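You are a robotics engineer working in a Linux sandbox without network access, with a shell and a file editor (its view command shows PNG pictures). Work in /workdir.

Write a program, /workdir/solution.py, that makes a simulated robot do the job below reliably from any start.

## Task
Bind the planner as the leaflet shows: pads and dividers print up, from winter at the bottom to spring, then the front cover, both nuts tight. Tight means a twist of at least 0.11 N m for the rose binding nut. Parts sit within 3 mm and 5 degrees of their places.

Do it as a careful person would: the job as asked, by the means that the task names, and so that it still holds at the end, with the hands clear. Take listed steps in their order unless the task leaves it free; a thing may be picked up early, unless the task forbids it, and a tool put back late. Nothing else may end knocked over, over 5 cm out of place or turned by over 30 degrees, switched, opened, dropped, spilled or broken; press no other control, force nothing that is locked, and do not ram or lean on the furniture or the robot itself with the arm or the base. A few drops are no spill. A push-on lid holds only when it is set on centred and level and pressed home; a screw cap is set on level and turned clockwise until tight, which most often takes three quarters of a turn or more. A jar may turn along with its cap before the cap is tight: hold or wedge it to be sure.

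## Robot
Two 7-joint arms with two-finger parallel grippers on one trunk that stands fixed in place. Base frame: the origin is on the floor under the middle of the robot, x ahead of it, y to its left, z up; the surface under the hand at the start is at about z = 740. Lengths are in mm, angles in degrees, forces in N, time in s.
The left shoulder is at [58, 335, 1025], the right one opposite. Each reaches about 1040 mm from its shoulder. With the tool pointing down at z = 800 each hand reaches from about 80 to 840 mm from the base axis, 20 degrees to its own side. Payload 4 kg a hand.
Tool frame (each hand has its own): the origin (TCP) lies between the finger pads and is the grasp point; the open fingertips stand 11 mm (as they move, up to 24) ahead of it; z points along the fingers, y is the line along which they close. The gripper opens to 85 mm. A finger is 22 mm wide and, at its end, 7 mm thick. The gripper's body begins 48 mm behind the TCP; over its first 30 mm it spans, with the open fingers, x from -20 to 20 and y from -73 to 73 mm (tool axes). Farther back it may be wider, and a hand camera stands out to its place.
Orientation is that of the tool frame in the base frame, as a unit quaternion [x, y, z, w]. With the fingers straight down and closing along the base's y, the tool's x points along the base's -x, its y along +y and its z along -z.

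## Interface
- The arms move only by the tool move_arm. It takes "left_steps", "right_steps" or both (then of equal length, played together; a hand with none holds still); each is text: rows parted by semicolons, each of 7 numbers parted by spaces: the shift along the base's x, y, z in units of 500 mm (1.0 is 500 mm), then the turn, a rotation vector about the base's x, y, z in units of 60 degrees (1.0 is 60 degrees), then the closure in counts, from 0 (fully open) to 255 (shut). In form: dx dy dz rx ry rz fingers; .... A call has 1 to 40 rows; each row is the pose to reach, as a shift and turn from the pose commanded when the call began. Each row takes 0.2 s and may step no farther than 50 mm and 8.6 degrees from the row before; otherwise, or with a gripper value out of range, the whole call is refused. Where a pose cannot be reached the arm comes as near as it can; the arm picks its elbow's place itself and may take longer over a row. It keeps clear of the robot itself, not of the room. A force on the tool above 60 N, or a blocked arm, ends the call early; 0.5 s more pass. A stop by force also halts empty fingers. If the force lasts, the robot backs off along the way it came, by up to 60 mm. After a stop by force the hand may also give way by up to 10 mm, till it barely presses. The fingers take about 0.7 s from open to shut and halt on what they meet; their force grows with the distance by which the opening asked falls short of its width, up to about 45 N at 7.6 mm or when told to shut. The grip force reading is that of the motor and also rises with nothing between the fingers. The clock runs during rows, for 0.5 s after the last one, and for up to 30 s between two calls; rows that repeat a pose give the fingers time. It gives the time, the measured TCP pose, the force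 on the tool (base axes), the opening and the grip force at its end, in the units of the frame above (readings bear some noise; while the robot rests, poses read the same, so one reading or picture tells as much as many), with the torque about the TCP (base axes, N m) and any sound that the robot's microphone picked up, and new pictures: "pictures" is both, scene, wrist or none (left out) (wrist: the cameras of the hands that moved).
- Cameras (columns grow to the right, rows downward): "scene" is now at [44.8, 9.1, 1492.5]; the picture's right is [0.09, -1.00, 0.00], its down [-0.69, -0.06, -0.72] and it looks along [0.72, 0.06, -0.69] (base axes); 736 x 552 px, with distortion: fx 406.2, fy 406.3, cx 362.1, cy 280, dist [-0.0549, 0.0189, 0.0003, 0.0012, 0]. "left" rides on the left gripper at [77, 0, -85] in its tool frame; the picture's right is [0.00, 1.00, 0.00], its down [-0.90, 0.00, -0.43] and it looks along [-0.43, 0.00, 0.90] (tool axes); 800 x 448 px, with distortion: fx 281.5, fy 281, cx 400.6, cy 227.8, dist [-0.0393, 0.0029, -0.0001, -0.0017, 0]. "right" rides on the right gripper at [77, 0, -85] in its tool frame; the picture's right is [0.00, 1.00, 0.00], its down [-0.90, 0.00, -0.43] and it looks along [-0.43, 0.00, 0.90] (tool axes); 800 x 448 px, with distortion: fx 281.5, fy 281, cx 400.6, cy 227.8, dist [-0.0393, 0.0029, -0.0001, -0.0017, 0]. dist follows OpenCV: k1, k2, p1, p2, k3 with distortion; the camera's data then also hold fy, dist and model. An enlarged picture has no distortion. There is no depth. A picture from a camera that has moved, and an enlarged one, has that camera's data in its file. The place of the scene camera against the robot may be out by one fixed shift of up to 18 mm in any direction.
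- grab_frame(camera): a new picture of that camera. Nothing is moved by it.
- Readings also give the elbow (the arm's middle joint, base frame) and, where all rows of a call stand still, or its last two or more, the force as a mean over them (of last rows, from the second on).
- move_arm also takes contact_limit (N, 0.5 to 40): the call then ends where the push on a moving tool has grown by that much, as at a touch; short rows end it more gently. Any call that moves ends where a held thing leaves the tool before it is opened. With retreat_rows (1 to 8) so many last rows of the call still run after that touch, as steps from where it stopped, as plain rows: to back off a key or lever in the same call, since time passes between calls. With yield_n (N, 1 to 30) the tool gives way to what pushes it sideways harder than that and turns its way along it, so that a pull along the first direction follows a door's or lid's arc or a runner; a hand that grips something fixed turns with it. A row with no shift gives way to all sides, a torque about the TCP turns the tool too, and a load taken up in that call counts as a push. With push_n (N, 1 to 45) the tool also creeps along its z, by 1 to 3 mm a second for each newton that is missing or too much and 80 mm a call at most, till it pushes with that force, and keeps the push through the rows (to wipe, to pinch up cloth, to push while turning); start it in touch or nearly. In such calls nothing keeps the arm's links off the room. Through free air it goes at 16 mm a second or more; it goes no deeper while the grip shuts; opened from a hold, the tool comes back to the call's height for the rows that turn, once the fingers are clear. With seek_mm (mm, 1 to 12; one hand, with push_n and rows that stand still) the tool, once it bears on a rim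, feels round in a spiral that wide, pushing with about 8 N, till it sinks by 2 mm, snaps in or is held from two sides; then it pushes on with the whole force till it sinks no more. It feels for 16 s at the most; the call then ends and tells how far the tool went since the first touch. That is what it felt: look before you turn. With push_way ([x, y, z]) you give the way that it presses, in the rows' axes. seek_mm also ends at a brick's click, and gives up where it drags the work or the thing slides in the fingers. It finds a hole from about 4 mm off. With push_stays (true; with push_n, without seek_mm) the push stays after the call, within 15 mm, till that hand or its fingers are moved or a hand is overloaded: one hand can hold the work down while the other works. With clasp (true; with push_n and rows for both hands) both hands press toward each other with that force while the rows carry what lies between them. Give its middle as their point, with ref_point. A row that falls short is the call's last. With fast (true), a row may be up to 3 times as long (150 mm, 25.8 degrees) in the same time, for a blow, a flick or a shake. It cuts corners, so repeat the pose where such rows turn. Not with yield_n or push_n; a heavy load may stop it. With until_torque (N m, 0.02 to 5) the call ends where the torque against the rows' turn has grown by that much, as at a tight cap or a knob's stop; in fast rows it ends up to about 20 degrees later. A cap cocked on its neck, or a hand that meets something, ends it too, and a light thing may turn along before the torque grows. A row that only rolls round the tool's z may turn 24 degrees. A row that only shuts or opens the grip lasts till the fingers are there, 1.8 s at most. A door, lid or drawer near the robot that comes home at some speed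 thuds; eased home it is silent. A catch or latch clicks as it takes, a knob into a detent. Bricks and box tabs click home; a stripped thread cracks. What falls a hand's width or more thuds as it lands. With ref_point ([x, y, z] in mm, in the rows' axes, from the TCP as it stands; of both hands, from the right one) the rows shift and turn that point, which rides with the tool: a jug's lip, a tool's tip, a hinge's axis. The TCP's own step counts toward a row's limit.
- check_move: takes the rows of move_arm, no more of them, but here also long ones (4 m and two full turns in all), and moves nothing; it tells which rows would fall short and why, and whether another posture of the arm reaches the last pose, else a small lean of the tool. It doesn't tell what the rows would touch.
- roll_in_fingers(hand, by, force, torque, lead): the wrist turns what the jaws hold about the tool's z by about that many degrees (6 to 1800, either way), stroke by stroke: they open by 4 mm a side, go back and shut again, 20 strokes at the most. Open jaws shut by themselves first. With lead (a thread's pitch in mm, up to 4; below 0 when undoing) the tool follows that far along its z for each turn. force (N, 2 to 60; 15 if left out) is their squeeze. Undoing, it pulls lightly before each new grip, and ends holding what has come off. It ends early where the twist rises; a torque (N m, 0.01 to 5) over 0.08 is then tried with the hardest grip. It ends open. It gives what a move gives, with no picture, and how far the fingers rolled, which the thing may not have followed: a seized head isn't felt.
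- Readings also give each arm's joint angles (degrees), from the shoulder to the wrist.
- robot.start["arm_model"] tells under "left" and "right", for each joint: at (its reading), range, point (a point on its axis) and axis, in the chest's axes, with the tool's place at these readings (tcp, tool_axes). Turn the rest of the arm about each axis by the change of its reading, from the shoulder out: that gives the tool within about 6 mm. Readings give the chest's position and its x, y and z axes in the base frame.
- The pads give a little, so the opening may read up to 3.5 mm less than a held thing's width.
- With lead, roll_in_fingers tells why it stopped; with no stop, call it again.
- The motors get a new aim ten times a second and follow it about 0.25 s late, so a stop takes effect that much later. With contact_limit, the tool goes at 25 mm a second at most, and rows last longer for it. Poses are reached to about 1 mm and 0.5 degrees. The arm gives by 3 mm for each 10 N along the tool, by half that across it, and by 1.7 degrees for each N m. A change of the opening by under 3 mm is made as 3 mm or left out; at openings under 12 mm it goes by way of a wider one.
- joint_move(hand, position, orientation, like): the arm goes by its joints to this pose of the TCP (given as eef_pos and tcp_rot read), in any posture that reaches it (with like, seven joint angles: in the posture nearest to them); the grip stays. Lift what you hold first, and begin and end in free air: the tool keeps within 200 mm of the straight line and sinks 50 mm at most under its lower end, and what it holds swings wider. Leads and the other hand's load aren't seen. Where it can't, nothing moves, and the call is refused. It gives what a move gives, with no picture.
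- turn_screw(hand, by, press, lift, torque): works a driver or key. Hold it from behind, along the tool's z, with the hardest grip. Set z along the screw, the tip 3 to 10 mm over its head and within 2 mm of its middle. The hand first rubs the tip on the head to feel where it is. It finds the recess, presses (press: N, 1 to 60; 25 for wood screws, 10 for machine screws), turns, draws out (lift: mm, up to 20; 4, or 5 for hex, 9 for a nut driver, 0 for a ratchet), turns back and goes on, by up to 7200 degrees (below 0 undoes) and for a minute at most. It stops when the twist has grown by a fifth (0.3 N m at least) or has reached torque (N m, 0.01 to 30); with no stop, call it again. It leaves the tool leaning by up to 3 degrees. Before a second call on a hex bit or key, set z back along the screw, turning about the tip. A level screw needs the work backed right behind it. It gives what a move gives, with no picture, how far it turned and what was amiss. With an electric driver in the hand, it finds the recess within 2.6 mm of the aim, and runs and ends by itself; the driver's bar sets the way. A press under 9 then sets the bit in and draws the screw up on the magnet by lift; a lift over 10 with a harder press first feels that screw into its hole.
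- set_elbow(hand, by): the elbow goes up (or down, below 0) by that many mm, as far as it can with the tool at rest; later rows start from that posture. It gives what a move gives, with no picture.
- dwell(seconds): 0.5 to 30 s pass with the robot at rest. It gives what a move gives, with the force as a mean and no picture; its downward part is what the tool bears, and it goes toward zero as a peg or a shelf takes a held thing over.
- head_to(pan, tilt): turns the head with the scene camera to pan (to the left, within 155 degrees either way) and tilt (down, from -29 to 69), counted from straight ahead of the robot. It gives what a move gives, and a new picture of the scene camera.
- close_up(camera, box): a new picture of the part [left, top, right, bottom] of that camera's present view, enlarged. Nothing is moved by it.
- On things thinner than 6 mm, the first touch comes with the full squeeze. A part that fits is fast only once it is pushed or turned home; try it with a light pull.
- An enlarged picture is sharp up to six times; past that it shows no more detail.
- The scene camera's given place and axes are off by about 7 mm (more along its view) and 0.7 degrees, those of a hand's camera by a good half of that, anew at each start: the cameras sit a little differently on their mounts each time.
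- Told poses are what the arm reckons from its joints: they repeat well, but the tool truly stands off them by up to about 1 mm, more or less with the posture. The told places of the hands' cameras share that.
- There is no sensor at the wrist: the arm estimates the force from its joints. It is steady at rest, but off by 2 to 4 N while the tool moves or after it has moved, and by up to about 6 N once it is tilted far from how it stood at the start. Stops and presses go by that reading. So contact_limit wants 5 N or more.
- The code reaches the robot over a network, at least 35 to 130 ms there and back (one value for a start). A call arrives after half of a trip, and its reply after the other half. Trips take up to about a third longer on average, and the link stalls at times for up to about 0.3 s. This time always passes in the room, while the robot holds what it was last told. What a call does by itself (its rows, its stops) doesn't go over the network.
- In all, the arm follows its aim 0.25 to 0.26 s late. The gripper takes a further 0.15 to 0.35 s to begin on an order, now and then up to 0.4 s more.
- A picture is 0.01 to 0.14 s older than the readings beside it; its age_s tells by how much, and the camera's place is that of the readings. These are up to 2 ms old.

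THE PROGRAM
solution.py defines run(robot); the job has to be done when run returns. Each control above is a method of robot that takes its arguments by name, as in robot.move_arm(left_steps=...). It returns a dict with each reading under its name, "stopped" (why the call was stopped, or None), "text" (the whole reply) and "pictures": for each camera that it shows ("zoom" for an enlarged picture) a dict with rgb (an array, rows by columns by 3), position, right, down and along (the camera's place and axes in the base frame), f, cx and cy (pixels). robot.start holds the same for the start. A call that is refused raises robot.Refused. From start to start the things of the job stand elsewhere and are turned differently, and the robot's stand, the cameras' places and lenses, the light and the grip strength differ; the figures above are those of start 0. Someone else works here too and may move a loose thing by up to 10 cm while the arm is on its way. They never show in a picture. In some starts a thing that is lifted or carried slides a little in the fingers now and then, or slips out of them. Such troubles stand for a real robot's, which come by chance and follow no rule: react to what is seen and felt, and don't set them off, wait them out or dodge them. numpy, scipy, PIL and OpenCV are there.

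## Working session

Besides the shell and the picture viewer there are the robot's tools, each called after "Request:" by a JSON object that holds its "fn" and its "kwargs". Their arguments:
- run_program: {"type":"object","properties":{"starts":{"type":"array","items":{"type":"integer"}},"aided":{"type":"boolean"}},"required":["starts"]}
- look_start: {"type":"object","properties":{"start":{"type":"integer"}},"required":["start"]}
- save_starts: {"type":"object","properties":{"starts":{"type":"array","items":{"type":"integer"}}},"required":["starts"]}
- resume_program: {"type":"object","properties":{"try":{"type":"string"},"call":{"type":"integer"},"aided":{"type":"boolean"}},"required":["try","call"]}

Start 0 reads:
clock: 0.0
left_eef_pos: [439.7, 611.1, 1057.1]
left_tcp_rot: [0.001, 1.0, 0.0, -0.001]
left_wrist_force: [0.0, 0.0, 0.0]
left_ft_torque: [0.0, 0.0, 0.0]
left_gripper_width: 85.3
left_finger_force: 0.1
left_joint angles: [-19.4, 23.4, 27.0, 76.7, -10.4, 82.3, -134.1]
left_elbow: [217.9, 391.8, 1410.0]
right_eef_pos: [509.3, -366.4, 1076.6]
right_tcp_rot: [0.002, 1.0, 0.0, 0.0]
right_wrist_force: [0.0, 0.0, 0.0]
right_ft_torque: [0.0, 0.0, 0.0]
right_gripper_width: 85.3
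right_finger_force: 0.1
right_joint angles: [33.2, 26.3, 61.5, 78.8, -22.9, 88.0, -153.8]
right_elbow: [225.0, -232.0, 1399.0]
chest position: [-0.1, 0.1, 1024.9]
chest axes: [[1.0, -0.0004, 0.0], [0.0004, 1.0, 0.0], [0.0, 0.0, 1.0]]
head pan, tilt: [5.2, 43.8]
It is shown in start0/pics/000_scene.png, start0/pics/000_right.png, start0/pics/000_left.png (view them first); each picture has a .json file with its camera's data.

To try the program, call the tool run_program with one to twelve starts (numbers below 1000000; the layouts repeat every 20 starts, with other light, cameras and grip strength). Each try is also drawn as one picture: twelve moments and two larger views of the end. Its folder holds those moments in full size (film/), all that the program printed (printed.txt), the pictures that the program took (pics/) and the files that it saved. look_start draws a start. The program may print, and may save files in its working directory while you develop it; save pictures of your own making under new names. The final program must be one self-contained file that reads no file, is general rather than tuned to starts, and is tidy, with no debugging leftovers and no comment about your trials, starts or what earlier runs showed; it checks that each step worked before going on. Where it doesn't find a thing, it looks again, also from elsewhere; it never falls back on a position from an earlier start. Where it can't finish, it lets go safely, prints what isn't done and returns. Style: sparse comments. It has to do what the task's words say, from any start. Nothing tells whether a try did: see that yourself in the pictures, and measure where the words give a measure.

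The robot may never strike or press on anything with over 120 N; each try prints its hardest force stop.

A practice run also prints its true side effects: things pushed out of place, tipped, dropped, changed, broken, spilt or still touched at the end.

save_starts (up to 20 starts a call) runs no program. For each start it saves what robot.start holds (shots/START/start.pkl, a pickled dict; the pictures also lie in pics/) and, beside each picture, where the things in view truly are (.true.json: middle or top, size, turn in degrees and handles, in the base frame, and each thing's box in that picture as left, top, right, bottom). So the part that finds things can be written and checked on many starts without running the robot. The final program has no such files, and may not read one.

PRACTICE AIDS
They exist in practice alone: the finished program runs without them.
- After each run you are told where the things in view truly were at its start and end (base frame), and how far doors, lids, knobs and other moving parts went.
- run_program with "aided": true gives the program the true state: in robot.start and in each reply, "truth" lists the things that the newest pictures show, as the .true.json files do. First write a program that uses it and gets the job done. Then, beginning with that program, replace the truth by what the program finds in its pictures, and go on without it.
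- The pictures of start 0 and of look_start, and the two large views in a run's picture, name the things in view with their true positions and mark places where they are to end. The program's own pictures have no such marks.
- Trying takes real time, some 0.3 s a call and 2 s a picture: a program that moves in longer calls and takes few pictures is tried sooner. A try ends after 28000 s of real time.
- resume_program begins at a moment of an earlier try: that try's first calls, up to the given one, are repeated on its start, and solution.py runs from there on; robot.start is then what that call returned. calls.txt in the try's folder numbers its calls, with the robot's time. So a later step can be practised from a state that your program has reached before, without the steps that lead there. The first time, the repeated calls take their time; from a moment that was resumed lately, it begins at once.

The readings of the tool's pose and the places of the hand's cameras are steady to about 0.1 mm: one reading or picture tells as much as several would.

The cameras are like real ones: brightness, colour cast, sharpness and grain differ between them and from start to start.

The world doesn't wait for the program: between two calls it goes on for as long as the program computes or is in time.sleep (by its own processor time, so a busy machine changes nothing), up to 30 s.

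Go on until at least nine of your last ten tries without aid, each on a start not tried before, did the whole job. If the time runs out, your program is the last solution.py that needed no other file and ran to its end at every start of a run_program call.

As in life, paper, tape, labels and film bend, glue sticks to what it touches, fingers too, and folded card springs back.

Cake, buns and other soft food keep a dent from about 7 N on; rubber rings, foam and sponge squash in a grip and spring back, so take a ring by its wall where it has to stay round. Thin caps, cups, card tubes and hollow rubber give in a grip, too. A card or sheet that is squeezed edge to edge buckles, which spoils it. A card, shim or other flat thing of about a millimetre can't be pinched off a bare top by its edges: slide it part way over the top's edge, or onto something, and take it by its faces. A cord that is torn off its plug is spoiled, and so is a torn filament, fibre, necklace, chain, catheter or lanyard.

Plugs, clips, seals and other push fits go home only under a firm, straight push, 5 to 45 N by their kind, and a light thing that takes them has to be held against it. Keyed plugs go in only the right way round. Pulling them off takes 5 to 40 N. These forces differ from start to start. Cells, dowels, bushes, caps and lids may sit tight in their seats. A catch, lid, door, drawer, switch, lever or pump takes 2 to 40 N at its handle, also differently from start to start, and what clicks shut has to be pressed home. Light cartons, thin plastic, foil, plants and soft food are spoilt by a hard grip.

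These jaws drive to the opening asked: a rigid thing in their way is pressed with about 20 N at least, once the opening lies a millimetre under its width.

```bash
cd /workdir && ls -laR . | head -50 && cat start0/pics/*.json && nproc && free -g && python3 -c "import cv2, scipy, numpy; print(cv2.__version__, scipy.__version__, numpy.__version__)"
```

```text
.:
total 16
drwxr-xr-x  4 agent agent 4096 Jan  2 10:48 .
drwxr-xr-x 22 root  root  4096 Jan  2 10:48 ..
drwxr-xr-x  2 agent agent 4096 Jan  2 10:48 pics
drwxr-xr-x  3 agent agent 4096 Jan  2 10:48 start0

./pics:
total 8
drwxr-xr-x 2 agent agent 4096 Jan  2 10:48 .
drwxr-xr-x 4 agent agent 4096 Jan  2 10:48 ..

./start0:
total 12
drwxr-xr-x 3 agent agent 4096 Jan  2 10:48 .
drwxr-xr-x 4 agent agent 4096 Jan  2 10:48 ..
drwxr-xr-x 2 agent agent 4096 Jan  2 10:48 pics

./start0/pics:
total 1432
drwxr-xr-x 2 agent agent   4096 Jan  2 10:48 .
drwxr-xr-x 3 agent agent   4096 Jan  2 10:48 ..
-rw-r--r-- 1 agent agent    267 Jan  1  1970 000_left.json
-rw-r--r-- 1 agent agent 473354 Jan  1  1970 000_left.png
-rw-r--r-- 1 agent agent    276 Jan  1  1970 000_right.json
-rw-r--r-- 1 agent agent 417906 Jan  1  1970 000_right.png
-rw-r--r-- 1 agent agent    268 Jan  1  1970 000_scene.json
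-rw-r--r-- 1 agent agent 545938 Jan  1  1970 000_scene.png
{"position": [362.7, 611.6, 1141.7], "right": [0.0002, 1.0, -0.0], "down": [0.903, -0.0002, 0.4296], "along": [0.4295, -0.0, -0.903], "f": 281.5, "cx": 400.6, "cy": 227.8, "fy": 281.0, "dist": [-0.0393, 0.0029, -0.0001, -0.0017, 0], "model": "radial", "age_s": 0.023}{"position": [433.2, -366.8, 1161.2], "right": [0.0019, 1.0, -0.0008], "down": [0.9025, -0.0014, 0.4306], "along": [0.4306, -0.0015, -0.9025], "f": 281.5, "cx": 400.6, "cy": 227.8, "fy": 281.0, "dist": [-0.0393, 0.0029, -0.0001, -0.0017, 0], "model": "radial", "age_s": 0.033}{"position": [44.8, 9.1, 1492.5], "right": [0.0899, -0.996, 0.0], "down": [-0.6891, -0.0622, -0.722], "along": [0.7191, 0.0649, -0.6919], "f": 406.2, "cx": 362.1, "cy": 280.0, "fy": 406.3, "dist": [-0.0549, 0.0189, 0.0003, 0.0012, 0], "model": "radial", "age_s": 0.03}2
               total        used        free      shared  buff/cache   available
Mem:               3           0           3           0           0           3
Swap:              0           0           0
4.12.0 1.16.1 2.3.5
```

View /workdir/start0/pics/000_scene.png

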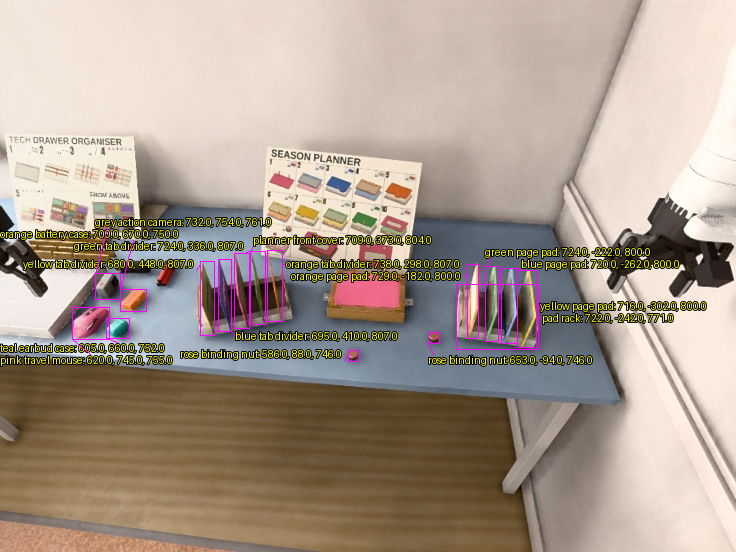

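View /workdir/start0/pics/000_right.png

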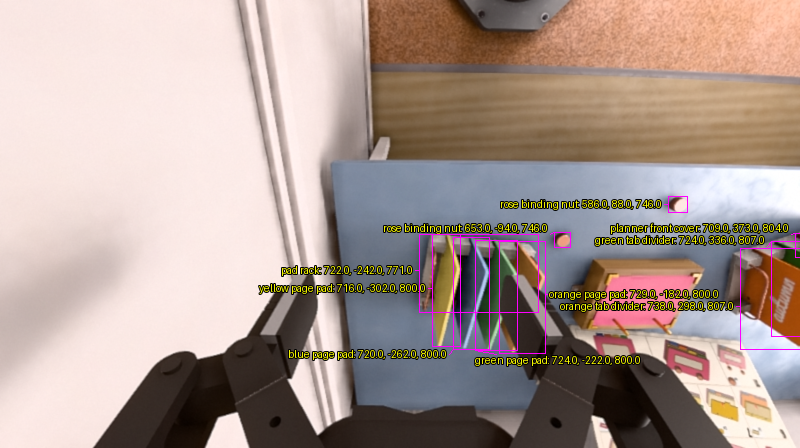

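View /workdir/start0/pics/000_left.png

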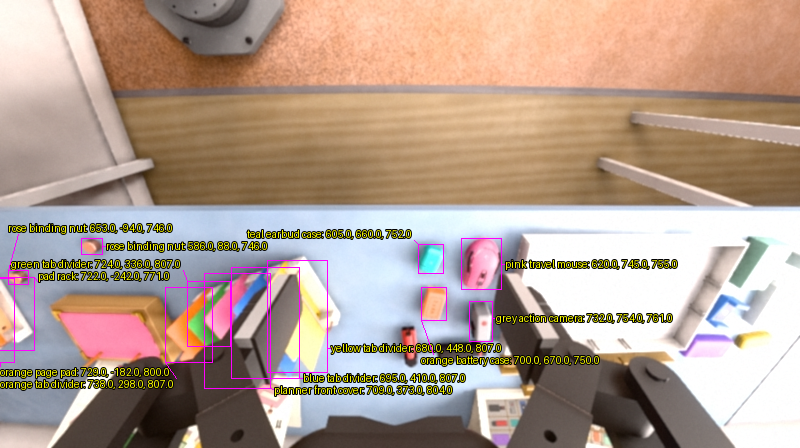

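Request:
{"fn": "save_starts", "kwargs": {"starts": [0,1,2,3,4,5,6,7,8,9,10,11,12,13,14,15,16,17,18,19]}}

```text
shots/0: start.pkl, pics/000_scene.true.json, pics/000_right.true.json, pics/000_left.true.json
shots/1: start.pkl, pics/000_scene.true.json, pics/000_right.true.json, pics/000_left.true.json
shots/2: start.pkl, pics/000_scene.true.json, pics/000_right.true.json, pics/000_left.true.json
shots/3: start.pkl, pics/000_scene.true.json, pics/000_right.true.json, pics/000_left.true.json
shots/4: start.pkl, pics/000_scene.true.json, pics/000_right.true.json, pics/000_left.true.json
shots/5: start.pkl, pics/000_scene.true.json, pics/000_right.true.json, pics/000_left.true.json
shots/6: start.pkl, pics/000_scene.true.json, pics/000_right.true.json, pics/000_left.true.json
shots/7: start.pkl, pics/000_scene.true.json, pics/000_right.true.json, pics/000_left.true.json
shots/8: start.pkl, pics/000_scene.true.json, pics/000_right.true.json, pics/000_left.true.json
shots/9: start.pkl, pics/000_scene.true.json, pics/000_right.true.json, pics/000_left.true.json
shots/10: start.pkl, pics/000_scene.true.json, pics/000_right.true.json, pics/000_left.true.json
shots/11: start.pkl, pics/000_scene.true.json, pics/000_right.true.json, pics/000_left.true.json
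shots/12: start.pkl, pics/000_scene.true.json, pics/000_right.true.json, pics/000_left.true.json
shots/13: start.pkl, pics/000_scene.true.json, pics/000_right.true.json, pics/000_left.true.json
shots/14: start.pkl, pics/000_scene.true.json, pics/000_right.true.json, pics/000_left.true.json
shots/15: start.pkl, pics/000_scene.true.json, pics/000_right.true.json, pics/000_left.true.json
shots/16: start.pkl, pics/000_scene.true.json, pics/000_right.true.json, pics/000_left.true.json
shots/17: start.pkl, pics/000_scene.true.json, pics/000_right.true.json, pics/000_left.true.json
shots/18: start.pkl, pics/000_scene.true.json, pics/000_right.true.json, pics/000_left.true.json
shots/19: start.pkl, pics/000_scene.true.json, pics/000_right.true.json, pics/000_left.true.json
```

```bash
cd /workdir && ls -la shots/0 shots/0/pics; cat shots/0/pics/000_scene.true.json; echo; python3 -c "
import pickle,pprint
d=pickle.load(open('shots/0/start.pkl','rb'))
for k,v in d.items():
    if k=='pictures':
        for c,p in v.items(): print(c,{a:(b if a!='rgb' else b.shape) for a,b in p.items()})
    else: print(k,':',pprint.pformat(v,width=200))
"
```

```text
shots/0:
total 3308
drwxr-xr-x  3 agent agent    4096 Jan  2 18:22 .
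drwxr-xr-x 22 agent agent    4096 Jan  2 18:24 ..
drwxr-xr-x  2 agent agent    4096 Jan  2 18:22 pics
-rw-r--r--  1 agent agent 3374290 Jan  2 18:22 start.pkl

shots/0/pics:
total 1444
drwxr-xr-x 2 agent agent   4096 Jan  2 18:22 .
drwxr-xr-x 3 agent agent   4096 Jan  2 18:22 ..
-rw-r--r-- 1 agent agent    267 Jan  1  1970 000_left.json
-rw-r--r-- 1 agent agent 471588 Jan  1  1970 000_left.png
-rw-r--r-- 1 agent agent   2754 Jan  1  1970 000_left.true.json
-rw-r--r-- 1 agent agent    276 Jan  1  1970 000_right.json
-rw-r--r-- 1 agent agent 419722 Jan  1  1970 000_right.png
-rw-r--r-- 1 agent agent   2673 Jan  1  1970 000_right.true.json
-rw-r--r-- 1 agent agent    268 Jan  1  1970 000_scene.json
-rw-r--r-- 1 agent agent 546009 Jan  1  1970 000_scene.png
-rw-r--r-- 1 agent agent   2845 Jan  1  1970 000_scene.true.json
{"time_s": 0.0, "things": [{"name": "blue page pad", "centre": [720.0, -262.0, 800.0], "size": [150.0, 105.0, 5.0], "yaw": -6.0, "tilt": 90, "foot_top_z": [748.0, 853.0], "box": [501, 268, 517, 343]}, {"name": "blue tab divider", "centre": [695.0, 410.0, 807.0], "size": [150.0, 119.0, 2.0], "yaw": -159.0, "tilt": 90, "foot_top_z": [748.0, 867.0], "box": [218, 259, 231, 331]}, {"name": "orange page pad", "centre": [729.0, -182.0, 800.0], "size": [150.0, 105.0, 5.0], "yaw": -6.0, "tilt": 90, "foot_top_z": [748.0, 853.0], "box": [467, 264, 478, 338]}, {"name": "orange tab divider", "centre": [738.0, 298.0, 807.0], "size": [150.0, 119.0, 2.0], "yaw": -159.0, "tilt": 90, "foot_top_z": [748.0, 867.0], "box": [267, 250, 282, 321]}, {"name": "yellow page pad", "centre": [716.0, -302.0, 800.0], "size": [150.0, 105.0, 5.0], "yaw": -6.0, "tilt": 90, "foot_top_z": [748.0, 853.0], "box": [517, 270, 536, 347]}, {"name": "yellow tab divider", "centre": [680.0, 448.0, 807.0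], "size": [150.0, 119.0, 2.0], "yaw": -159.0, "tilt": 90, "foot_top_z": [748.0, 867.0], "box": [200, 261, 214, 335]}, {"name": "green page pad", "centre": [724.0, -222.0, 800.0], "size": [150.0, 105.0, 5.0], "yaw": -6.0, "tilt": 90, "foot_top_z": [748.0, 853.0], "box": [485, 266, 498, 341]}, {"name": "green tab divider", "centre": [724.0, 336.0, 807.0], "size": [150.0, 119.0, 2.0], "yaw": -159.0, "tilt": 90, "foot_top_z": [748.0, 867.0], "box": [250, 251, 265, 324]}, {"name": "planner front cover", "centre": [709.0, 373.0, 804.0], "size": [158.0, 113.0, 3.0], "yaw": -159.0, "tilt": 90, "foot_top_z": [748.0, 861.0], "box": [234, 253, 249, 328]}, {"name": "rose binding nut", "centre": [586.0, 88.0, 746.0], "size": [23.0, 23.0, 12.0], "yaw": -82.0, "tilt": 0, "foot_top_z": [740.0, 752.0], "box": [348, 350, 358, 361]}, {"name": "rose binding nut", "centre": [653.0, -94.0, 746.0], "size": [23.0, 23.0, 12.0], "yaw": -6.0, "tilt": 0, "foot_top_z": [740.0, 752.0], "box": [428, 332, 439, 343]}, {"name": "teal earbud case", "centre": [605.0, 660.0, 752.0], "size": [44.0, 32.0, 25.0], "yaw": -20.0, "tilt": 0, "foot_top_z": [740.0, 765.0], "box": [106, 318, 129, 338]}, {"name": "pink travel mouse", "centre": [620.0, 745.0, 755.0], "size": [95.0, 56.0, 31.0], "yaw": -4.0, "tilt": 0, "foot_top_z": [740.0, 771.0], "box": [72, 307, 109, 339]}, {"name": "orange battery case", "centre": [700.0, 670.0, 750.0], "size": [58.0, 33.0, 20.0], "yaw": -10.0, "tilt": 0, "foot_top_z": [740.0, 760.0], "box": [120, 289, 146, 311]}, {"name": "pad rack", "centre": [722.0, -242.0, 771.0], "size": [176.0, 136.0, 62.0], "yaw": -96.0, "tilt": 0, "foot_top_z": [740.0, 802.0], "box": [456, 284, 538, 349]}, {"name": "grey action camera", "centre": [732.0, 754.0, 761.0], "size": [60.0, 32.0, 42.0], "yaw": 5.0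, "tilt": 0, "foot_top_z": [740.0, 782.0], "box": [95, 273, 120, 299]}]}
stopped : None
text : ('clock: 0.0\n'
 'left_eef_pos: [439.7, 611.1, 1057.1]\n'
 'left_tcp_rot: [0.001, 1.0, 0.0, -0.001]\n'
 'left_wrist_force: [0.0, 0.0, 0.0]\n'
 'left_ft_torque: [0.0, 0.0, 0.0]\n'
 'left_gripper_width: 85.3\n'
 'left_finger_force: 0.1\n'
 'left_joint angles: [-19.4, 23.4, 27.0, 76.7, -10.4, 82.3, -134.1]\n'
 'left_elbow: [217.9, 391.8, 1410.0]\n'
 'right_eef_pos: [509.3, -366.4, 1076.6]\n'
 'right_tcp_rot: [0.002, 1.0, 0.0, 0.0]\n'
 'right_wrist_force: [0.0, 0.0, 0.0]\n'
 'right_ft_torque: [0.0, 0.0, 0.0]\n'
 'right_gripper_width: 85.3\n'
 'right_finger_force: 0.1\n'
 'right_joint angles: [33.2, 26.3, 61.5, 78.8, -22.9, 88.0, -153.8]\n'
 'right_elbow: [225.0, -232.0, 1399.0]\n'
 'chest position: [-0.1, 0.1, 1024.9]\n'
 'chest axes: [[1.0, -0.0004, 0.0], [0.0004, 1.0, 0.0], [0.0, 0.0, 1.0]]\n'
 'head pan, tilt: [5.2, 43.8]')
clock : 0.0
left_eef_pos : [439.7, 611.1, 1057.1]
left_tcp_rot : [0.001, 1.0, 0.0, -0.001]
left_wrist_force : [0.0, 0.0, 0.0]
left_ft_torque : [0.0, 0.0, 0.0]
left_gripper_width : 85.3
left_finger_force : 0.1
left_joint angles : [-19.4, 23.4, 27.0, 76.7, -10.4, 82.3, -134.1]
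left_elbow : [217.9, 391.8, 1410.0]
right_eef_pos : [509.3, -366.4, 1076.6]
right_tcp_rot : [0.002, 1.0, 0.0, 0.0]
right_wrist_force : [0.0, 0.0, 0.0]
right_ft_torque : [0.0, 0.0, 0.0]
right_gripper_width : 85.3
right_finger_force : 0.1
right_joint angles : [33.2, 26.3, 61.5, 78.8, -22.9, 88.0, -153.8]
right_elbow : [225.0, -232.0, 1399.0]
chest position : [-0.1, 0.1, 1024.9]
chest axes : [[1.0, -0.0004, 0.0], [0.0004, 1.0, 0.0], [0.0, 0.0, 1.0]]
head pan, tilt : [5.2, 43.8]
scene {'position': array([  44.8,    9.1, 1492.5]), 'right': array([ 0.0899, -0.996 ,  0.    ]), 'down': array([-0.6891, -0.0622, -0.722 ]), 'along': array([ 0.7191,  0.0649, -0.6919]), 'f': 406.2, 'cx': 362.1, 'cy': 280.0, 'fy': 406.3, 'dist': array([-0.0549,  0.0189,  0.0003,  0.0012,  0.    ]), 'model': 'radial', 'age_s': 0.03, 'rgb': (552, 736, 3)}
right {'position': array([ 433.2, -366.8, 1161.2]), 'right': array([ 1.9e-03,  1.0e+00, -8.0e-04]), 'down': array([ 0.9025, -0.0014,  0.4306]), 'along': array([ 0.4306, -0.0015, -0.9025]), 'f': 281.5, 'cx': 400.6, 'cy': 227.8, 'fy': 281.0, 'dist': array([-0.0393,  0.0029, -0.0001, -0.0017,  0.    ]), 'model': 'radial', 'age_s': 0.033, 'rgb': (448, 800, 3)}
left {'position': array([ 362.7,  611.6, 1141.7]), 'right': array([ 2.e-04,  1.e+00, -0.e+00]), 'down': array([ 9.030e-01, -2.000e-04,  4.296e-01]), 'along': array([ 0.4295, -0.    , -0.903 ]), 'f': 281.5, 'cx': 400.6, 'cy': 227.8, 'fy': 281.0, 'dist': array([-0.0393,  0.0029, -0.0001, -0.0017,  0.    ]), 'model': 'radial', 'age_s': 0.023, 'rgb': (448, 800, 3)}
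arm_model : {'left': {'at': [-19.42, 23.4, 26.96, 76.72, -10.41, 82.35, -134.11],
          'axis': [[0.0, 0.0, -1.0], [-0.3325, 0.9431, 0.0], [0.3746, 0.1321, 0.9177], [-0.6888, 0.7022, 0.1801], [0.6902, 0.7112, -0.1337], [-0.7175, 0.6965, 0.0011], [-0.0012, 0.0004, -1.0]],
          'point': [[60.0, 330.0, -128.4], [58.2, 335.1, 0.0], [134.9, 368.9, 193.1], [218.1, 392.2, 385.0], [366.4, 535.9, 356.0], [439.6, 611.1, 341.8], [439.5, 611.1, 174.4]],
          'range': [[-175.0, 175.0], [-126.0, 126.0], [-175.0, 175.0], [2.0, 145.0], [-175.0, 175.0], [-117.0, 117.0], [-175.0, 175.0]],
          'slides': [False, False, False, False, False, False, False],
          'tcp': [439.3, 611.1, 32.3],
          'tool_axes': [[-1.0, 0.0006, 0.0012], [0.0006, 1.0, 0.0003], [-0.0012, 0.0004, -1.0]]},
 'right': {'at': [33.24, 26.35, 61.47, 78.82, -22.94, 88.02, -153.78],
           'axis': [[0.0, 0.0, 1.0], [-0.5481, 0.8364, 0.0], [-0.3712, -0.2433, -0.8961], [0.3967, 0.831, -0.3899], [-0.8956, 0.4436, 0.0342], [0.4438, 0.8961, -0.0004], [-0.0002, 0.0006, 1.0]],
           'point': [[60.0, -330.0, -128.4], [62.9, -334.5, 0.0], [144.5, -288.7, 188.5], [225.2, -232.2, 374.6], [414.4, -319.3, 365.0], [509.3, -366.2, 361.3], [509.4, -366.1, 193.9]],
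           'range': [[-175.0, 175.0], [-126.0, 126.0], [-175.0, 175.0], [2.0, 145.0], [-175.0, 175.0], [-117.0, 117.0], [-175.0, 175.0]],
           'slides': [False, False, False, False, False, False, False],
           'tcp': [509.4, -366.2, 51.8],
           'tool_axes': [[-1.0, 0.0022, -0.0002], [0.0022, 1.0, -0.0006], [0.0002, -0.0006, -1.0]]}}
```

```bash
cd /workdir && mkdir -p v && python3 -c "
import cv2,numpy as np
for s in range(0,20,4):
    ims=[cv2.imread(f'shots/{i}/pics/000_scene.png') for i in range(s,s+4)]
    cv2.imwrite(f'v/sc{s}.png',np.vstack([np.hstack(ims[:2]),np.hstack(ims[2:])]))
"
```

```text
(no output)
```

View /workdir/v/sc0.png

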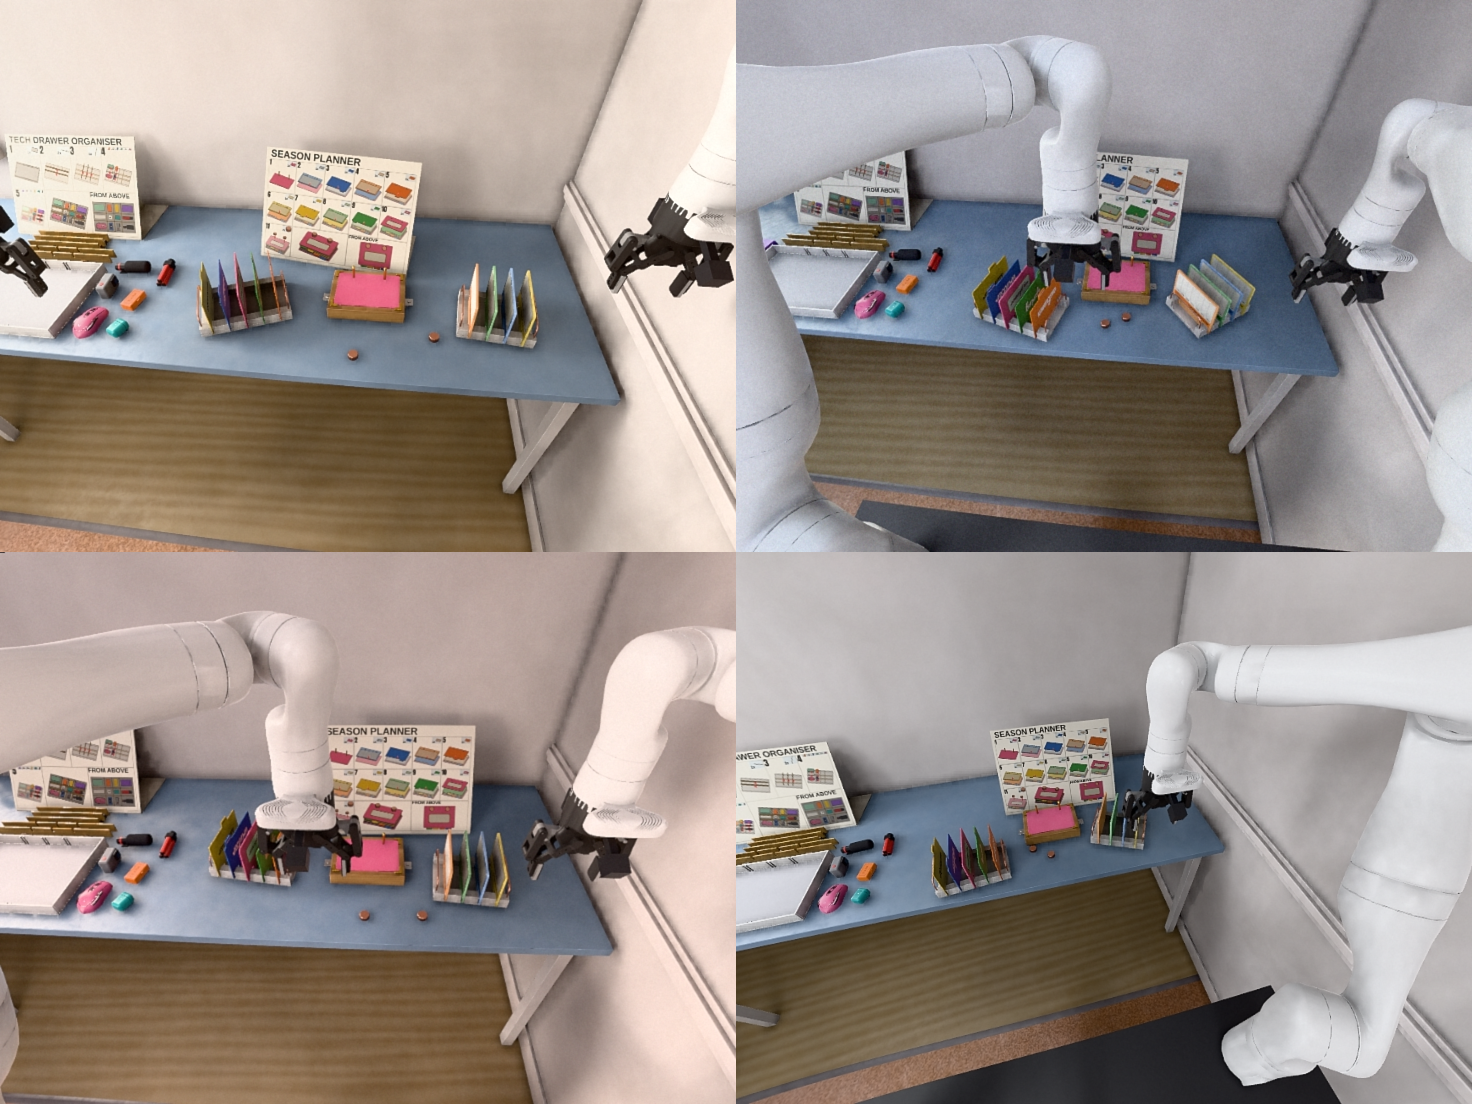

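```bash
cd /workdir && python3 -c "
import json,pickle
for s in range(20):
    d=pickle.load(open(f'shots/{s}/start.pkl','rb'))
    T={}
    for c in ['scene','left','right']:
        for t in json.load(open(f'shots/{s}/pics/000_{c}.true.json'))['things']:
            T[(t['name'],tuple(t['centre']))]=t
    print('==',s,d['left_eef_pos'],d['right_eef_pos'],d['head pan, tilt'])
    for k,t in sorted(T.items(),key=lambda kv:kv[1]['centre'][1]):
        n=t['name']
        if any(w in n for w in ['pad','divider','cover','nut','rack','jig','plan','cradle']):
            print('  ',n.replace(' page','').replace(' tab',''),[int(x) for x in t['centre']],[int(x) for x in t['size']] if s<2 or 'nut' not in n else '',int(t['yaw']),end=';')
    print()
" | cut -c1-1100 | head -24
```

```text
== 0 [439.7, 611.1, 1057.1] [509.3, -366.4, 1076.6] [5.2, 43.8]
   yellow pad [716, -302, 800] [150, 105, 5] -6;   blue pad [720, -262, 800] [150, 105, 5] -6;   pad rack [722, -242, 771] [176, 136, 62] -96;   green pad [724, -222, 800] [150, 105, 5] -6;   orange pad [729, -182, 800] [150, 105, 5] -6;   rose binding nut [653, -94, 746] [23, 23, 12] -6;   rose binding nut [586, 88, 746] [23, 23, 12] -82;   orange divider [738, 298, 807] [150, 119, 2] -159;   green divider [724, 336, 807] [150, 119, 2] -159;   planner front cover [709, 373, 804] [158, 113, 3] -159;   blue divider [695, 410, 807] [150, 119, 2] -159;   yellow divider [680, 448, 807] [150, 119, 2] -159;
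== 1 [451.7, 84.1, 1070.9] [510.2, -364.6, 1008.1] [4.9, 45.9]
   yellow pad [735, -279, 800] [150, 105, 5] 35;   blue pad [712, -246, 800] [150, 105, 5] 35;   pad rack [701, -230, 771] [176, 136, 62] -55;   green pad [689, -214, 800] [150, 105, 5] 35;   orange pad [666, -181, 800] [150, 105, 5] 35;   rose binding nut [642, -12, 746] [23, 23, 12] -120;   planner back cover [765, 20, 796] [158, 113, 42] -90;   rose binding nut [615, 42, 746] [23, 23, 12] -91;   orange divider [621, 190, 807] [150, 119, 2] 163;   green divider [633, 228, 807] [150, 119, 2] 163;   planner front cover [644, 267, 804] [158, 113, 3] 163;   tab rack [644, 267, 771] [216, 136, 62] -107;   blue divider [656, 305, 807] [150, 119, 2] 163;   yellow divider [667, 343, 807] [150, 119, 2] 163;
== 2 [450.0, 94.5, 1067.2] [460.7, -288.2, 1058.5] [2.3, 42.0]
   yellow pad [705, -296, 800] [150, 105, 5] -5;   blue pad [708, -256, 800] [150, 105, 5] -5;   pad rack [710, -236, 771] [176, 136, 62] -95;   green pad [712, -216, 800] [150, 105, 5] -5;   orange pad [716, -176, 800] [150, 105, 5] -5;   rose binding nut [600, -112, 746]  -110;   planner back cover [765, 20, 796] [158, 113, 42] -90;   rose binding nut [595, 23, 746]  -95;   orange divider [752, 230, 807] [150, 119, 2] 173;   green divider [757, 270, 807] [150, 119, 2] 173;   planner front cover [762, 310, 804] [158, 113, 3] 173;   blue divider [766, 349, 807] [150, 119, 2] 173;   yellow divider [771, 389, 807] [150, 119, 2] 173;
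== 3 [453.2, 595.1, 1084.9] [481.6, -252.6, 1029.1] [-13.2, 45.5]
   yellow pad [708, -312, 800] [150, 105, 5] -24;   blue pad [724, -276, 800] [150, 105, 5] -24;   pad rack [732, -257, 771] [176, 136, 62] -114;   green pad [740, -239, 800] [150, 105, 5] -24;   orange pad [756, -202, 800] [150, 105, 5] -24;   rose binding nut [682, -13, 746]  -23;   rose binding nut [720, 42, 746]  147;   orange divider [689, 152, 807] [150, 119, 2] -174;   green divider [684, 192, 807] [150, 119, 2] -174;   planner front cover [680, 232, 804] [158, 113, 3] -174;   blue divider [675, 271, 807] [150, 119, 2] -174;   yellow divider [671, 311, 807] [150, 119, 2] -174;
== 4 [521.7, 153.4, 1017.6] [450.0, -304.9, 1088.4] [3.1, 47.7]
   yellow pad [751, -275, 800] [150, 105, 5] -1;   blue pad [751, -235, 800] [150, 105, 5] -1;   green pad [752, -195, 800] [150, 105, 5] -1;   orange pad [753, -155, 800] [150, 105, 5] -1;   rose binding nut [567, -71, 746]  -143;   planner back cover [765, 20, 796] [158, 113, 42] -90;   rose binding nut [561, 70, 746]  -97;   orange divider [685, 182, 807] [150, 119, 2] -169;   green divider [677, 221, 807] [150, 119, 2] -169;   planner front cover [669, 261, 804] [158, 113, 3] -169;   tab rack [669, 261, 771] [216, 136, 62] -79;   blue divider [662, 300, 807] [150, 119, 2] -169;   yellow divider [654, 339, 807] [150, 119, 2] -169;
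== 5 [337.7, 541.0, 1070.8] [479.9, -254.6, 1033.9] [15.6, 50.7]
   yellow pad [712, -256, 800] [150, 105, 5] 36;   blue pad [689, -224, 800] [150, 105, 5] 36;   pad rack [677, -208, 771] [176, 136, 62] -54;   green pad [665, -191, 800] [150, 105, 5] 36;   orange pad [642, -159, 800] [150, 105, 5] 36;   rose binding nut [588, 6, 746]  36;   rose binding nut [566, 74, 746]  -126;   orange divider [732, 190, 807] [150, 119, 2] 180;   green divider [732, 230, 807] [150, 119, 2] 180;   planner front cover [732, 270, 804] [158, 113, 3] 180;   blue divider [732, 310, 807] [150, 119, 2] 180;   yellow divider [733, 350, 807] [150, 119, 2] 180;
== 6 [468.1, 571.5, 1068.4] [445.8, -310.5, 1061.9] [-5.8, 49.2]
   yellow pad [698, -386, 800] [150, 105, 5] -24;   blue pad [714, -349, 800] [150, 105, 5] -24;   pad rack [722, -331, 771] [176, 136, 62] -114;   green pad [730, -313, 800] [150, 105, 5] -24;   orange pad [747, -276, 800] [150, 105, 5] -24;   rose binding nut [613, -51, 746]  -94;   rose binding nut [705, 102, 746]  117;   orange divider [728, 179, 807] [150, 119, 2] -179;   green divider [727, 219, 807] [150, 119, 2] -179;   planner front cover [727, 259, 804] [158, 113, 3] -179;   blue divider [726, 299, 807] [150, 119, 2] -179;   yellow divider [726, 339, 807] [150, 119, 2] -179;
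== 7 [473.7, 562.4, 1036.0] [420.6, -344.4, 1080.0] [3.6, 39.5]
   yellow pad [745, -390, 800] [150, 105, 5] 7;   blue pad [741, -351, 800] [150, 105, 5] 7;   green pad [736, -311, 800] [150, 105, 5] 7;   orange pad [731, -271, 800] [150, 105, 5] 7;   rose binding nut [733, -157, 746]  179;   rose binding nut [641, 66, 746]  -98;   orange divider [678, 127, 807] [150, 119, 2] -180;   green divider [678, 167, 807] [150, 119, 2] -180;   planner front cover [678, 207, 804] [158, 113, 3] -180;   blue divider [678, 247, 807] [150, 119, 2] -180;   yellow divider [678, 287, 807] [150, 119, 2] -180;
== 8 [448.0, 602.2, 1077.6] [464.0, -282.7, 1032.0] [4.5, 49.3]
   yellow pad [717, -288, 800] [150, 105, 5] 31;   blue pad [697, -253, 800] [150, 105, 5] 31;   pad rack [686, -236, 771] [176, 136, 62] -59;   green pad [676, -219, 800] [150, 105, 5] 31;   orange pad [656, -185, 800] [150, 105, 5] 31;   rose binding nut [669, -6, 746]  -86;   rose binding nut [579, 71, 746]  -73;   orange divider [769, 177, 807] [150, 119, 2] -164;   green divider [759, 215, 807] [150, 119, 2] -164;   planner front cover [748, 254, 804] [158, 113, 3] -164;   blue divider [737, 292, 807] [150, 119, 2] -164;   yellow divider [726, 331, 807] [150, 119, 2] -164;
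== 9 [524.1, 143.0, 1035.9] [489.7, -237.7, 1056.6] [9.2, 44.8]
   yellow pad [692, -242, 800] [150, 105, 5] 1;   blue pad [691, -202, 800] [150, 105, 5] 1;   pad rack [691, -182, 771] [176, 136, 62] -89;   green pad [690, -162, 800] [150, 105, 5] 1;   orange pad [690, -122, 800] [150, 105, 5] 1;   rose binding nut [617, 13, 746]  133;   planner back cover [765, 70, 796] [158, 113, 42] -90;   rose binding nut [622, 117, 746]  -119;   orange divider [659, 308, 807] [150, 119, 2] 153;   green divider [677, 343, 807] [150, 119, 2] 153;   planner front cover [696, 379, 804] [158, 113, 3] 153;   tab rack [696, 379, 771] [216, 136, 62] -117;   blue divider [714, 414, 807] [150, 119, 2] 153;   yellow divider [732, 450, 807] [150, 119, 2] 153;
== 10 [453.2, 596.0, 1074.6] [400.3, -225.8, 1110.2] [-2.4, 39.2]
   yellow pad [671, -310, 800] [150, 105, 5] -6;   blue pad [675, -271, 800] [150, 105, 5] -6;   green pad [679, -231, 800] [150, 105, 5] -6;   orange pad [683, -191, 800] [150, 105, 5] -6;   rose binding nut [688, -107, 746]  -55;   rose binding nut [696, 19, 746]  -104;   orange divider [765, 206, 807] [150, 119, 2] -163;   green divider [753, 244, 807] [150, 119, 2] -163;   planner front cover [742, 283, 804] [158, 113, 3] -163;   blue divider [730, 321, 807] [150, 119, 2] -163;   yellow divider [718, 359, 807] [150, 119, 2] -163;
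== 11 [463.4, 579.3, 1109.7] [461.8, -372.9, 1063.5] [-0.1, 46.1]
   yellow pad [699, -347, 800] [150, 105, 5] 0;   blue pad [699, -307, 800] [150, 105, 5] 0;   pad rack [699, -287, 771] [176, 136, 62] -90;   green pad [699, -267, 800] [150, 105, 5] 0;   orange pad [699, -227, 800] [150, 105, 5] 0;   rose binding nut [675, -93, 746]  -44;   rose binding nut [699, 66, 746]  -8;   orange divider [745, 171, 807] [150, 119, 2] -152;   green divider [726, 206, 807] [150, 119, 2] -152;   planner front cover [707, 241, 804] [158, 113, 3] -152;   blue divider [688, 277, 807] [150, 119, 2] -152;   yellow divider [670, 312, 807] [150, 119, 2] -152;
```

```bash
cd /workdir && python3 -c "
import json,pickle
for s in range(20):
    d=pickle.load(open(f'shots/{s}/start.pkl','rb'))
    T={}
    for c in ['scene','left','right']:
        for t in json.load(open(f'shots/{s}/pics/000_{c}.true.json'))['things']:
            T[(t['name'],tuple(t['centre']))]=t
    print('==',s,[int(x) for x in d['left_eef_pos']],[int(x) for x in d['right_eef_pos']],end=' ')
    for k,t in sorted(T.items(),key=lambda kv:kv[1]['centre'][1]):
        n=t['name']
        if any(w in n for w in ['blue page','green page','cover','nut']):
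            print(n.replace(' page','').replace(' tab','').replace('planner ','').replace('rose binding ',''),[int(x) for x in t['centre'][:2]],int(t['yaw']),end='; ')
    print()
    if s==1: print([t for t in T.values() if 'back' in t['name']]); print(set(t['name'] for t in T.values()))
"
python3 -c "
import cv2,numpy as np
ims=[cv2.resize(cv2.imread(f'/workdir/shots/{i}/pics/000_scene.png')[100:420,100:660],None,fx=0.7,fy=0.7,interpolation=cv2.INTER_AREA) for i in range(4,20)]
cv2.imwrite('/workdir/v/a.png',np.vstack([np.hstack(ims[i:i+4]) for i in range(0,16,4)]))
"
```

```text
== 0 [439, 611, 1057] [509, -366, 1076] blue pad [720, -262] -6; green pad [724, -222] -6; nut [653, -94] -6; nut [586, 88] -82; front cover [709, 373] -159; 
== 1 [451, 84, 1070] [510, -364, 1008] blue pad [712, -246] 35; green pad [689, -214] 35; nut [642, -12] -120; back cover [765, 20] -90; nut [615, 42] -91; front cover [644, 267] 163; 
[{'name': 'planner back cover', 'centre': [765.0, 20.0, 796.0], 'size': [158.0, 113.0, 42.0], 'yaw': -90.0, 'tilt': 0, 'foot_top_z': [775.0, 817.0], 'box': [584, 304, 702, 376]}]
{'blue tab divider', 'yellow page pad', 'blue page pad', 'yellow tab divider', 'green page pad', 'green tab divider', 'orange page pad', 'planner back cover', 'rose binding nut', 'planner front cover', 'tab rack', 'orange tab divider', 'pad rack'}
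== 2 [450, 94, 1067] [460, -288, 1058] blue pad [708, -256] -5; green pad [712, -216] -5; nut [600, -112] -110; back cover [765, 20] -90; nut [595, 23] -95; front cover [762, 310] 173; 
== 3 [453, 595, 1084] [481, -252, 1029] blue pad [724, -276] -24; green pad [740, -239] -24; nut [682, -13] -23; nut [720, 42] 147; front cover [680, 232] -174; 
== 4 [521, 153, 1017] [450, -304, 1088] blue pad [751, -235] -1; green pad [752, -195] -1; nut [567, -71] -143; back cover [765, 20] -90; nut [561, 70] -97; front cover [669, 261] -169; 
== 5 [337, 541, 1070] [479, -254, 1033] blue pad [689, -224] 36; green pad [665, -191] 36; nut [588, 6] 36; nut [566, 74] -126; front cover [732, 270] 180; 
== 6 [468, 571, 1068] [445, -310, 1061] blue pad [714, -349] -24; green pad [730, -313] -24; nut [613, -51] -94; nut [705, 102] 117; front cover [727, 259] -179; 
== 7 [473, 562, 1036] [420, -344, 1080] blue pad [741, -351] 7; green pad [736, -311] 7; nut [733, -157] 179; nut [641, 66] -98; front cover [678, 207] -180; 
== 8 [448, 602, 1077] [464, -282, 1032] blue pad [697, -253] 31; green pad [676, -219] 31; nut [669, -6] -86; nut [579, 71] -73; front cover [748, 254] -164; 
== 9 [524, 143, 1035] [489, -237, 1056] blue pad [691, -202] 1; green pad [690, -162] 1; nut [617, 13] 133; back cover [765, 70] -90; nut [622, 117] -119; front cover [696, 379] 153; 
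== 10 [453, 596, 1074] [400, -225, 1110] blue pad [675, -271] -6; green pad [679, -231] -6; nut [688, -107] -55; nut [696, 19] -104; front cover [742, 283] -163; 
== 11 [463, 579, 1109] [461, -372, 1063] blue pad [699, -307] 0; green pad [699, -267] 0; nut [675, -93] -44; nut [699, 66] -8; front cover [707, 241] -152; 
== 12 [453, 592, 1046] [469, -274, 1027] blue pad [757, -281] -3; green pad [759, -241] -3; nut [619, -149] 23; nut [600, 141] -86; front cover [705, 295] -157; 
== 13 [449, 601, 1096] [480, -255, 1075] blue pad [729, -278] 29; green pad [710, -243] 29; nut [660, -43] 157; nut [619, 30] 117; front cover [735, 289] 155; 
== 14 [322, 558, 1081] [482, -248, 1072] blue pad [706, -198] -34; green pad [728, -165] -34; nut [614, 71] -127; nut [640, 144] -101; front cover [672, 358] 169; 
== 15 [448, 601, 1057] [473, -266, 1030] blue pad [673, -293] -21; green pad [688, -256] -21; nut [584, 41] -72; nut [642, 91] -69; front cover [713, 324] -157; 
== 16 [536, 86, 1022] [437, -322, 1056] blue pad [744, -366] -27; green pad [762, -331] -27; back cover [765, -80] -90; nut [658, -64] -10; nut [622, -19] 96; front cover [712, 217] 153; 
== 17 [443, 608, 1056] [406, -214, 1091] blue pad [704, -269] -21; green pad [718, -231] -21; nut [598, -9] -29; nut [671, 70] -118; front cover [752, 347] 178; 
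== 18 [521, 151, 1037] [407, -213, 1112] blue pad [728, -247] 25; green pad [712, -210] 25; nut [598, -10] -68; back cover [765, 20] -90; nut [622, 83] -158; front cover [696, 290] -156; 
== 19 [489, 235, 1072] [490, -232, 1013] blue pad [727, -187] 13; green pad [718, -148] 13; nut [622, 10] 121; nut [733, 142] -15; front cover [736, 373] 168; 
```

View /workdir/v/a.png

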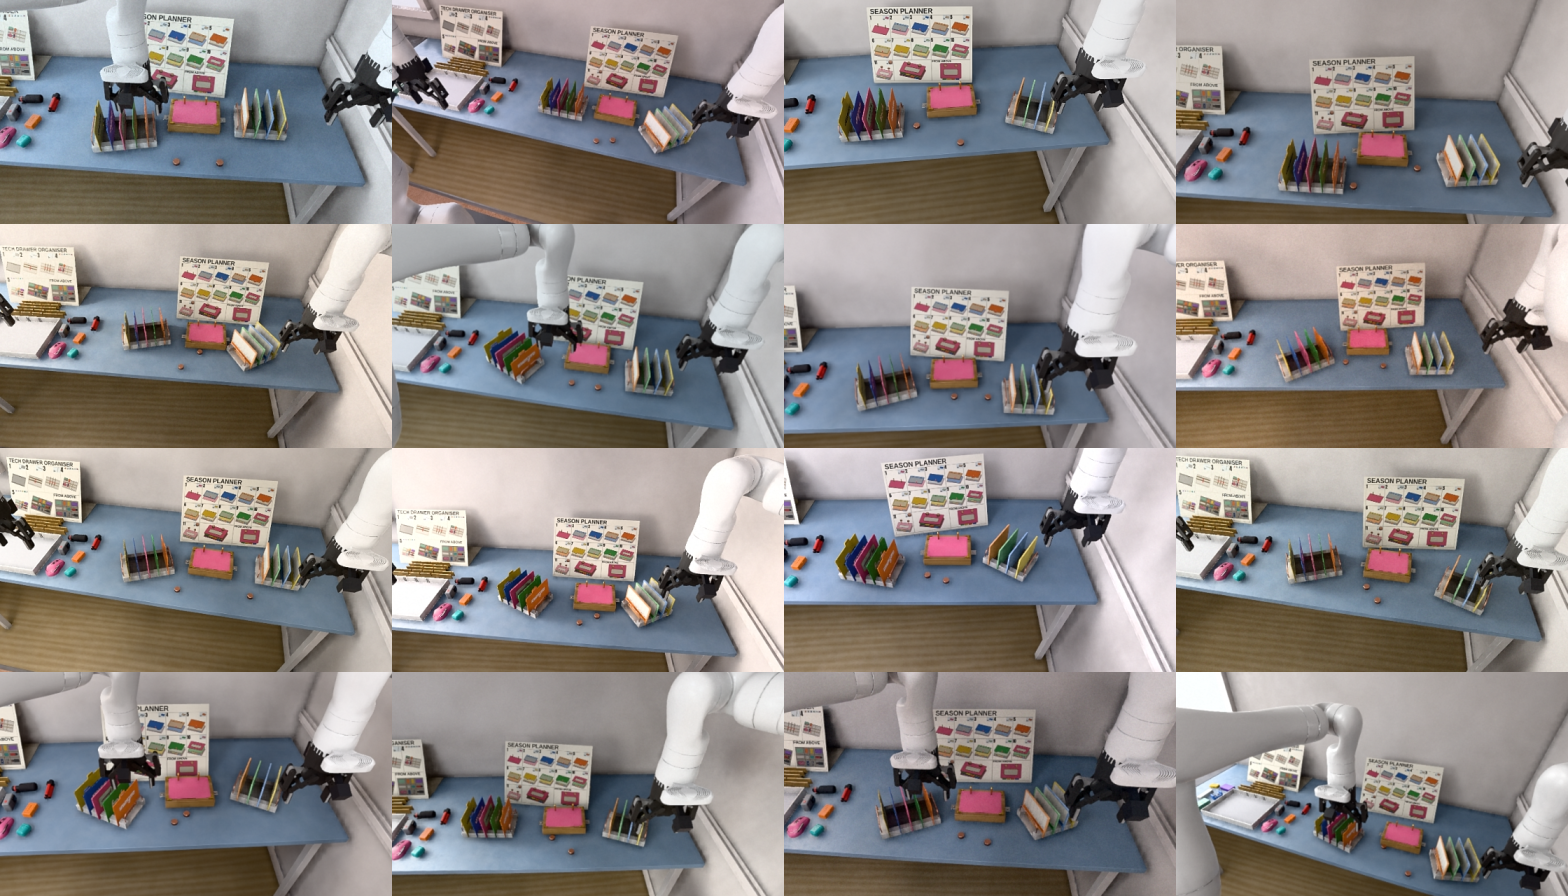

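```bash
cd /workdir && cat > solution.py <<'EOF'
import numpy as np, cv2
def run(robot):
    for box in ([255,140,430,280],[260,145,345,215],[335,150,425,225],[258,200,345,270],[335,210,425,280],[315,255,425,330],[190,240,300,345],[450,255,550,355],[335,325,445,370]):
        r=robot.close_up(camera='scene',box=box)
        p=r['pictures']['zoom']
        print(box,{k:(v if k!='rgb' else v.shape) for k,v in p.items()})
    print(r['text'])
    print(r.keys())
EOF
```

```text
(no output)
```

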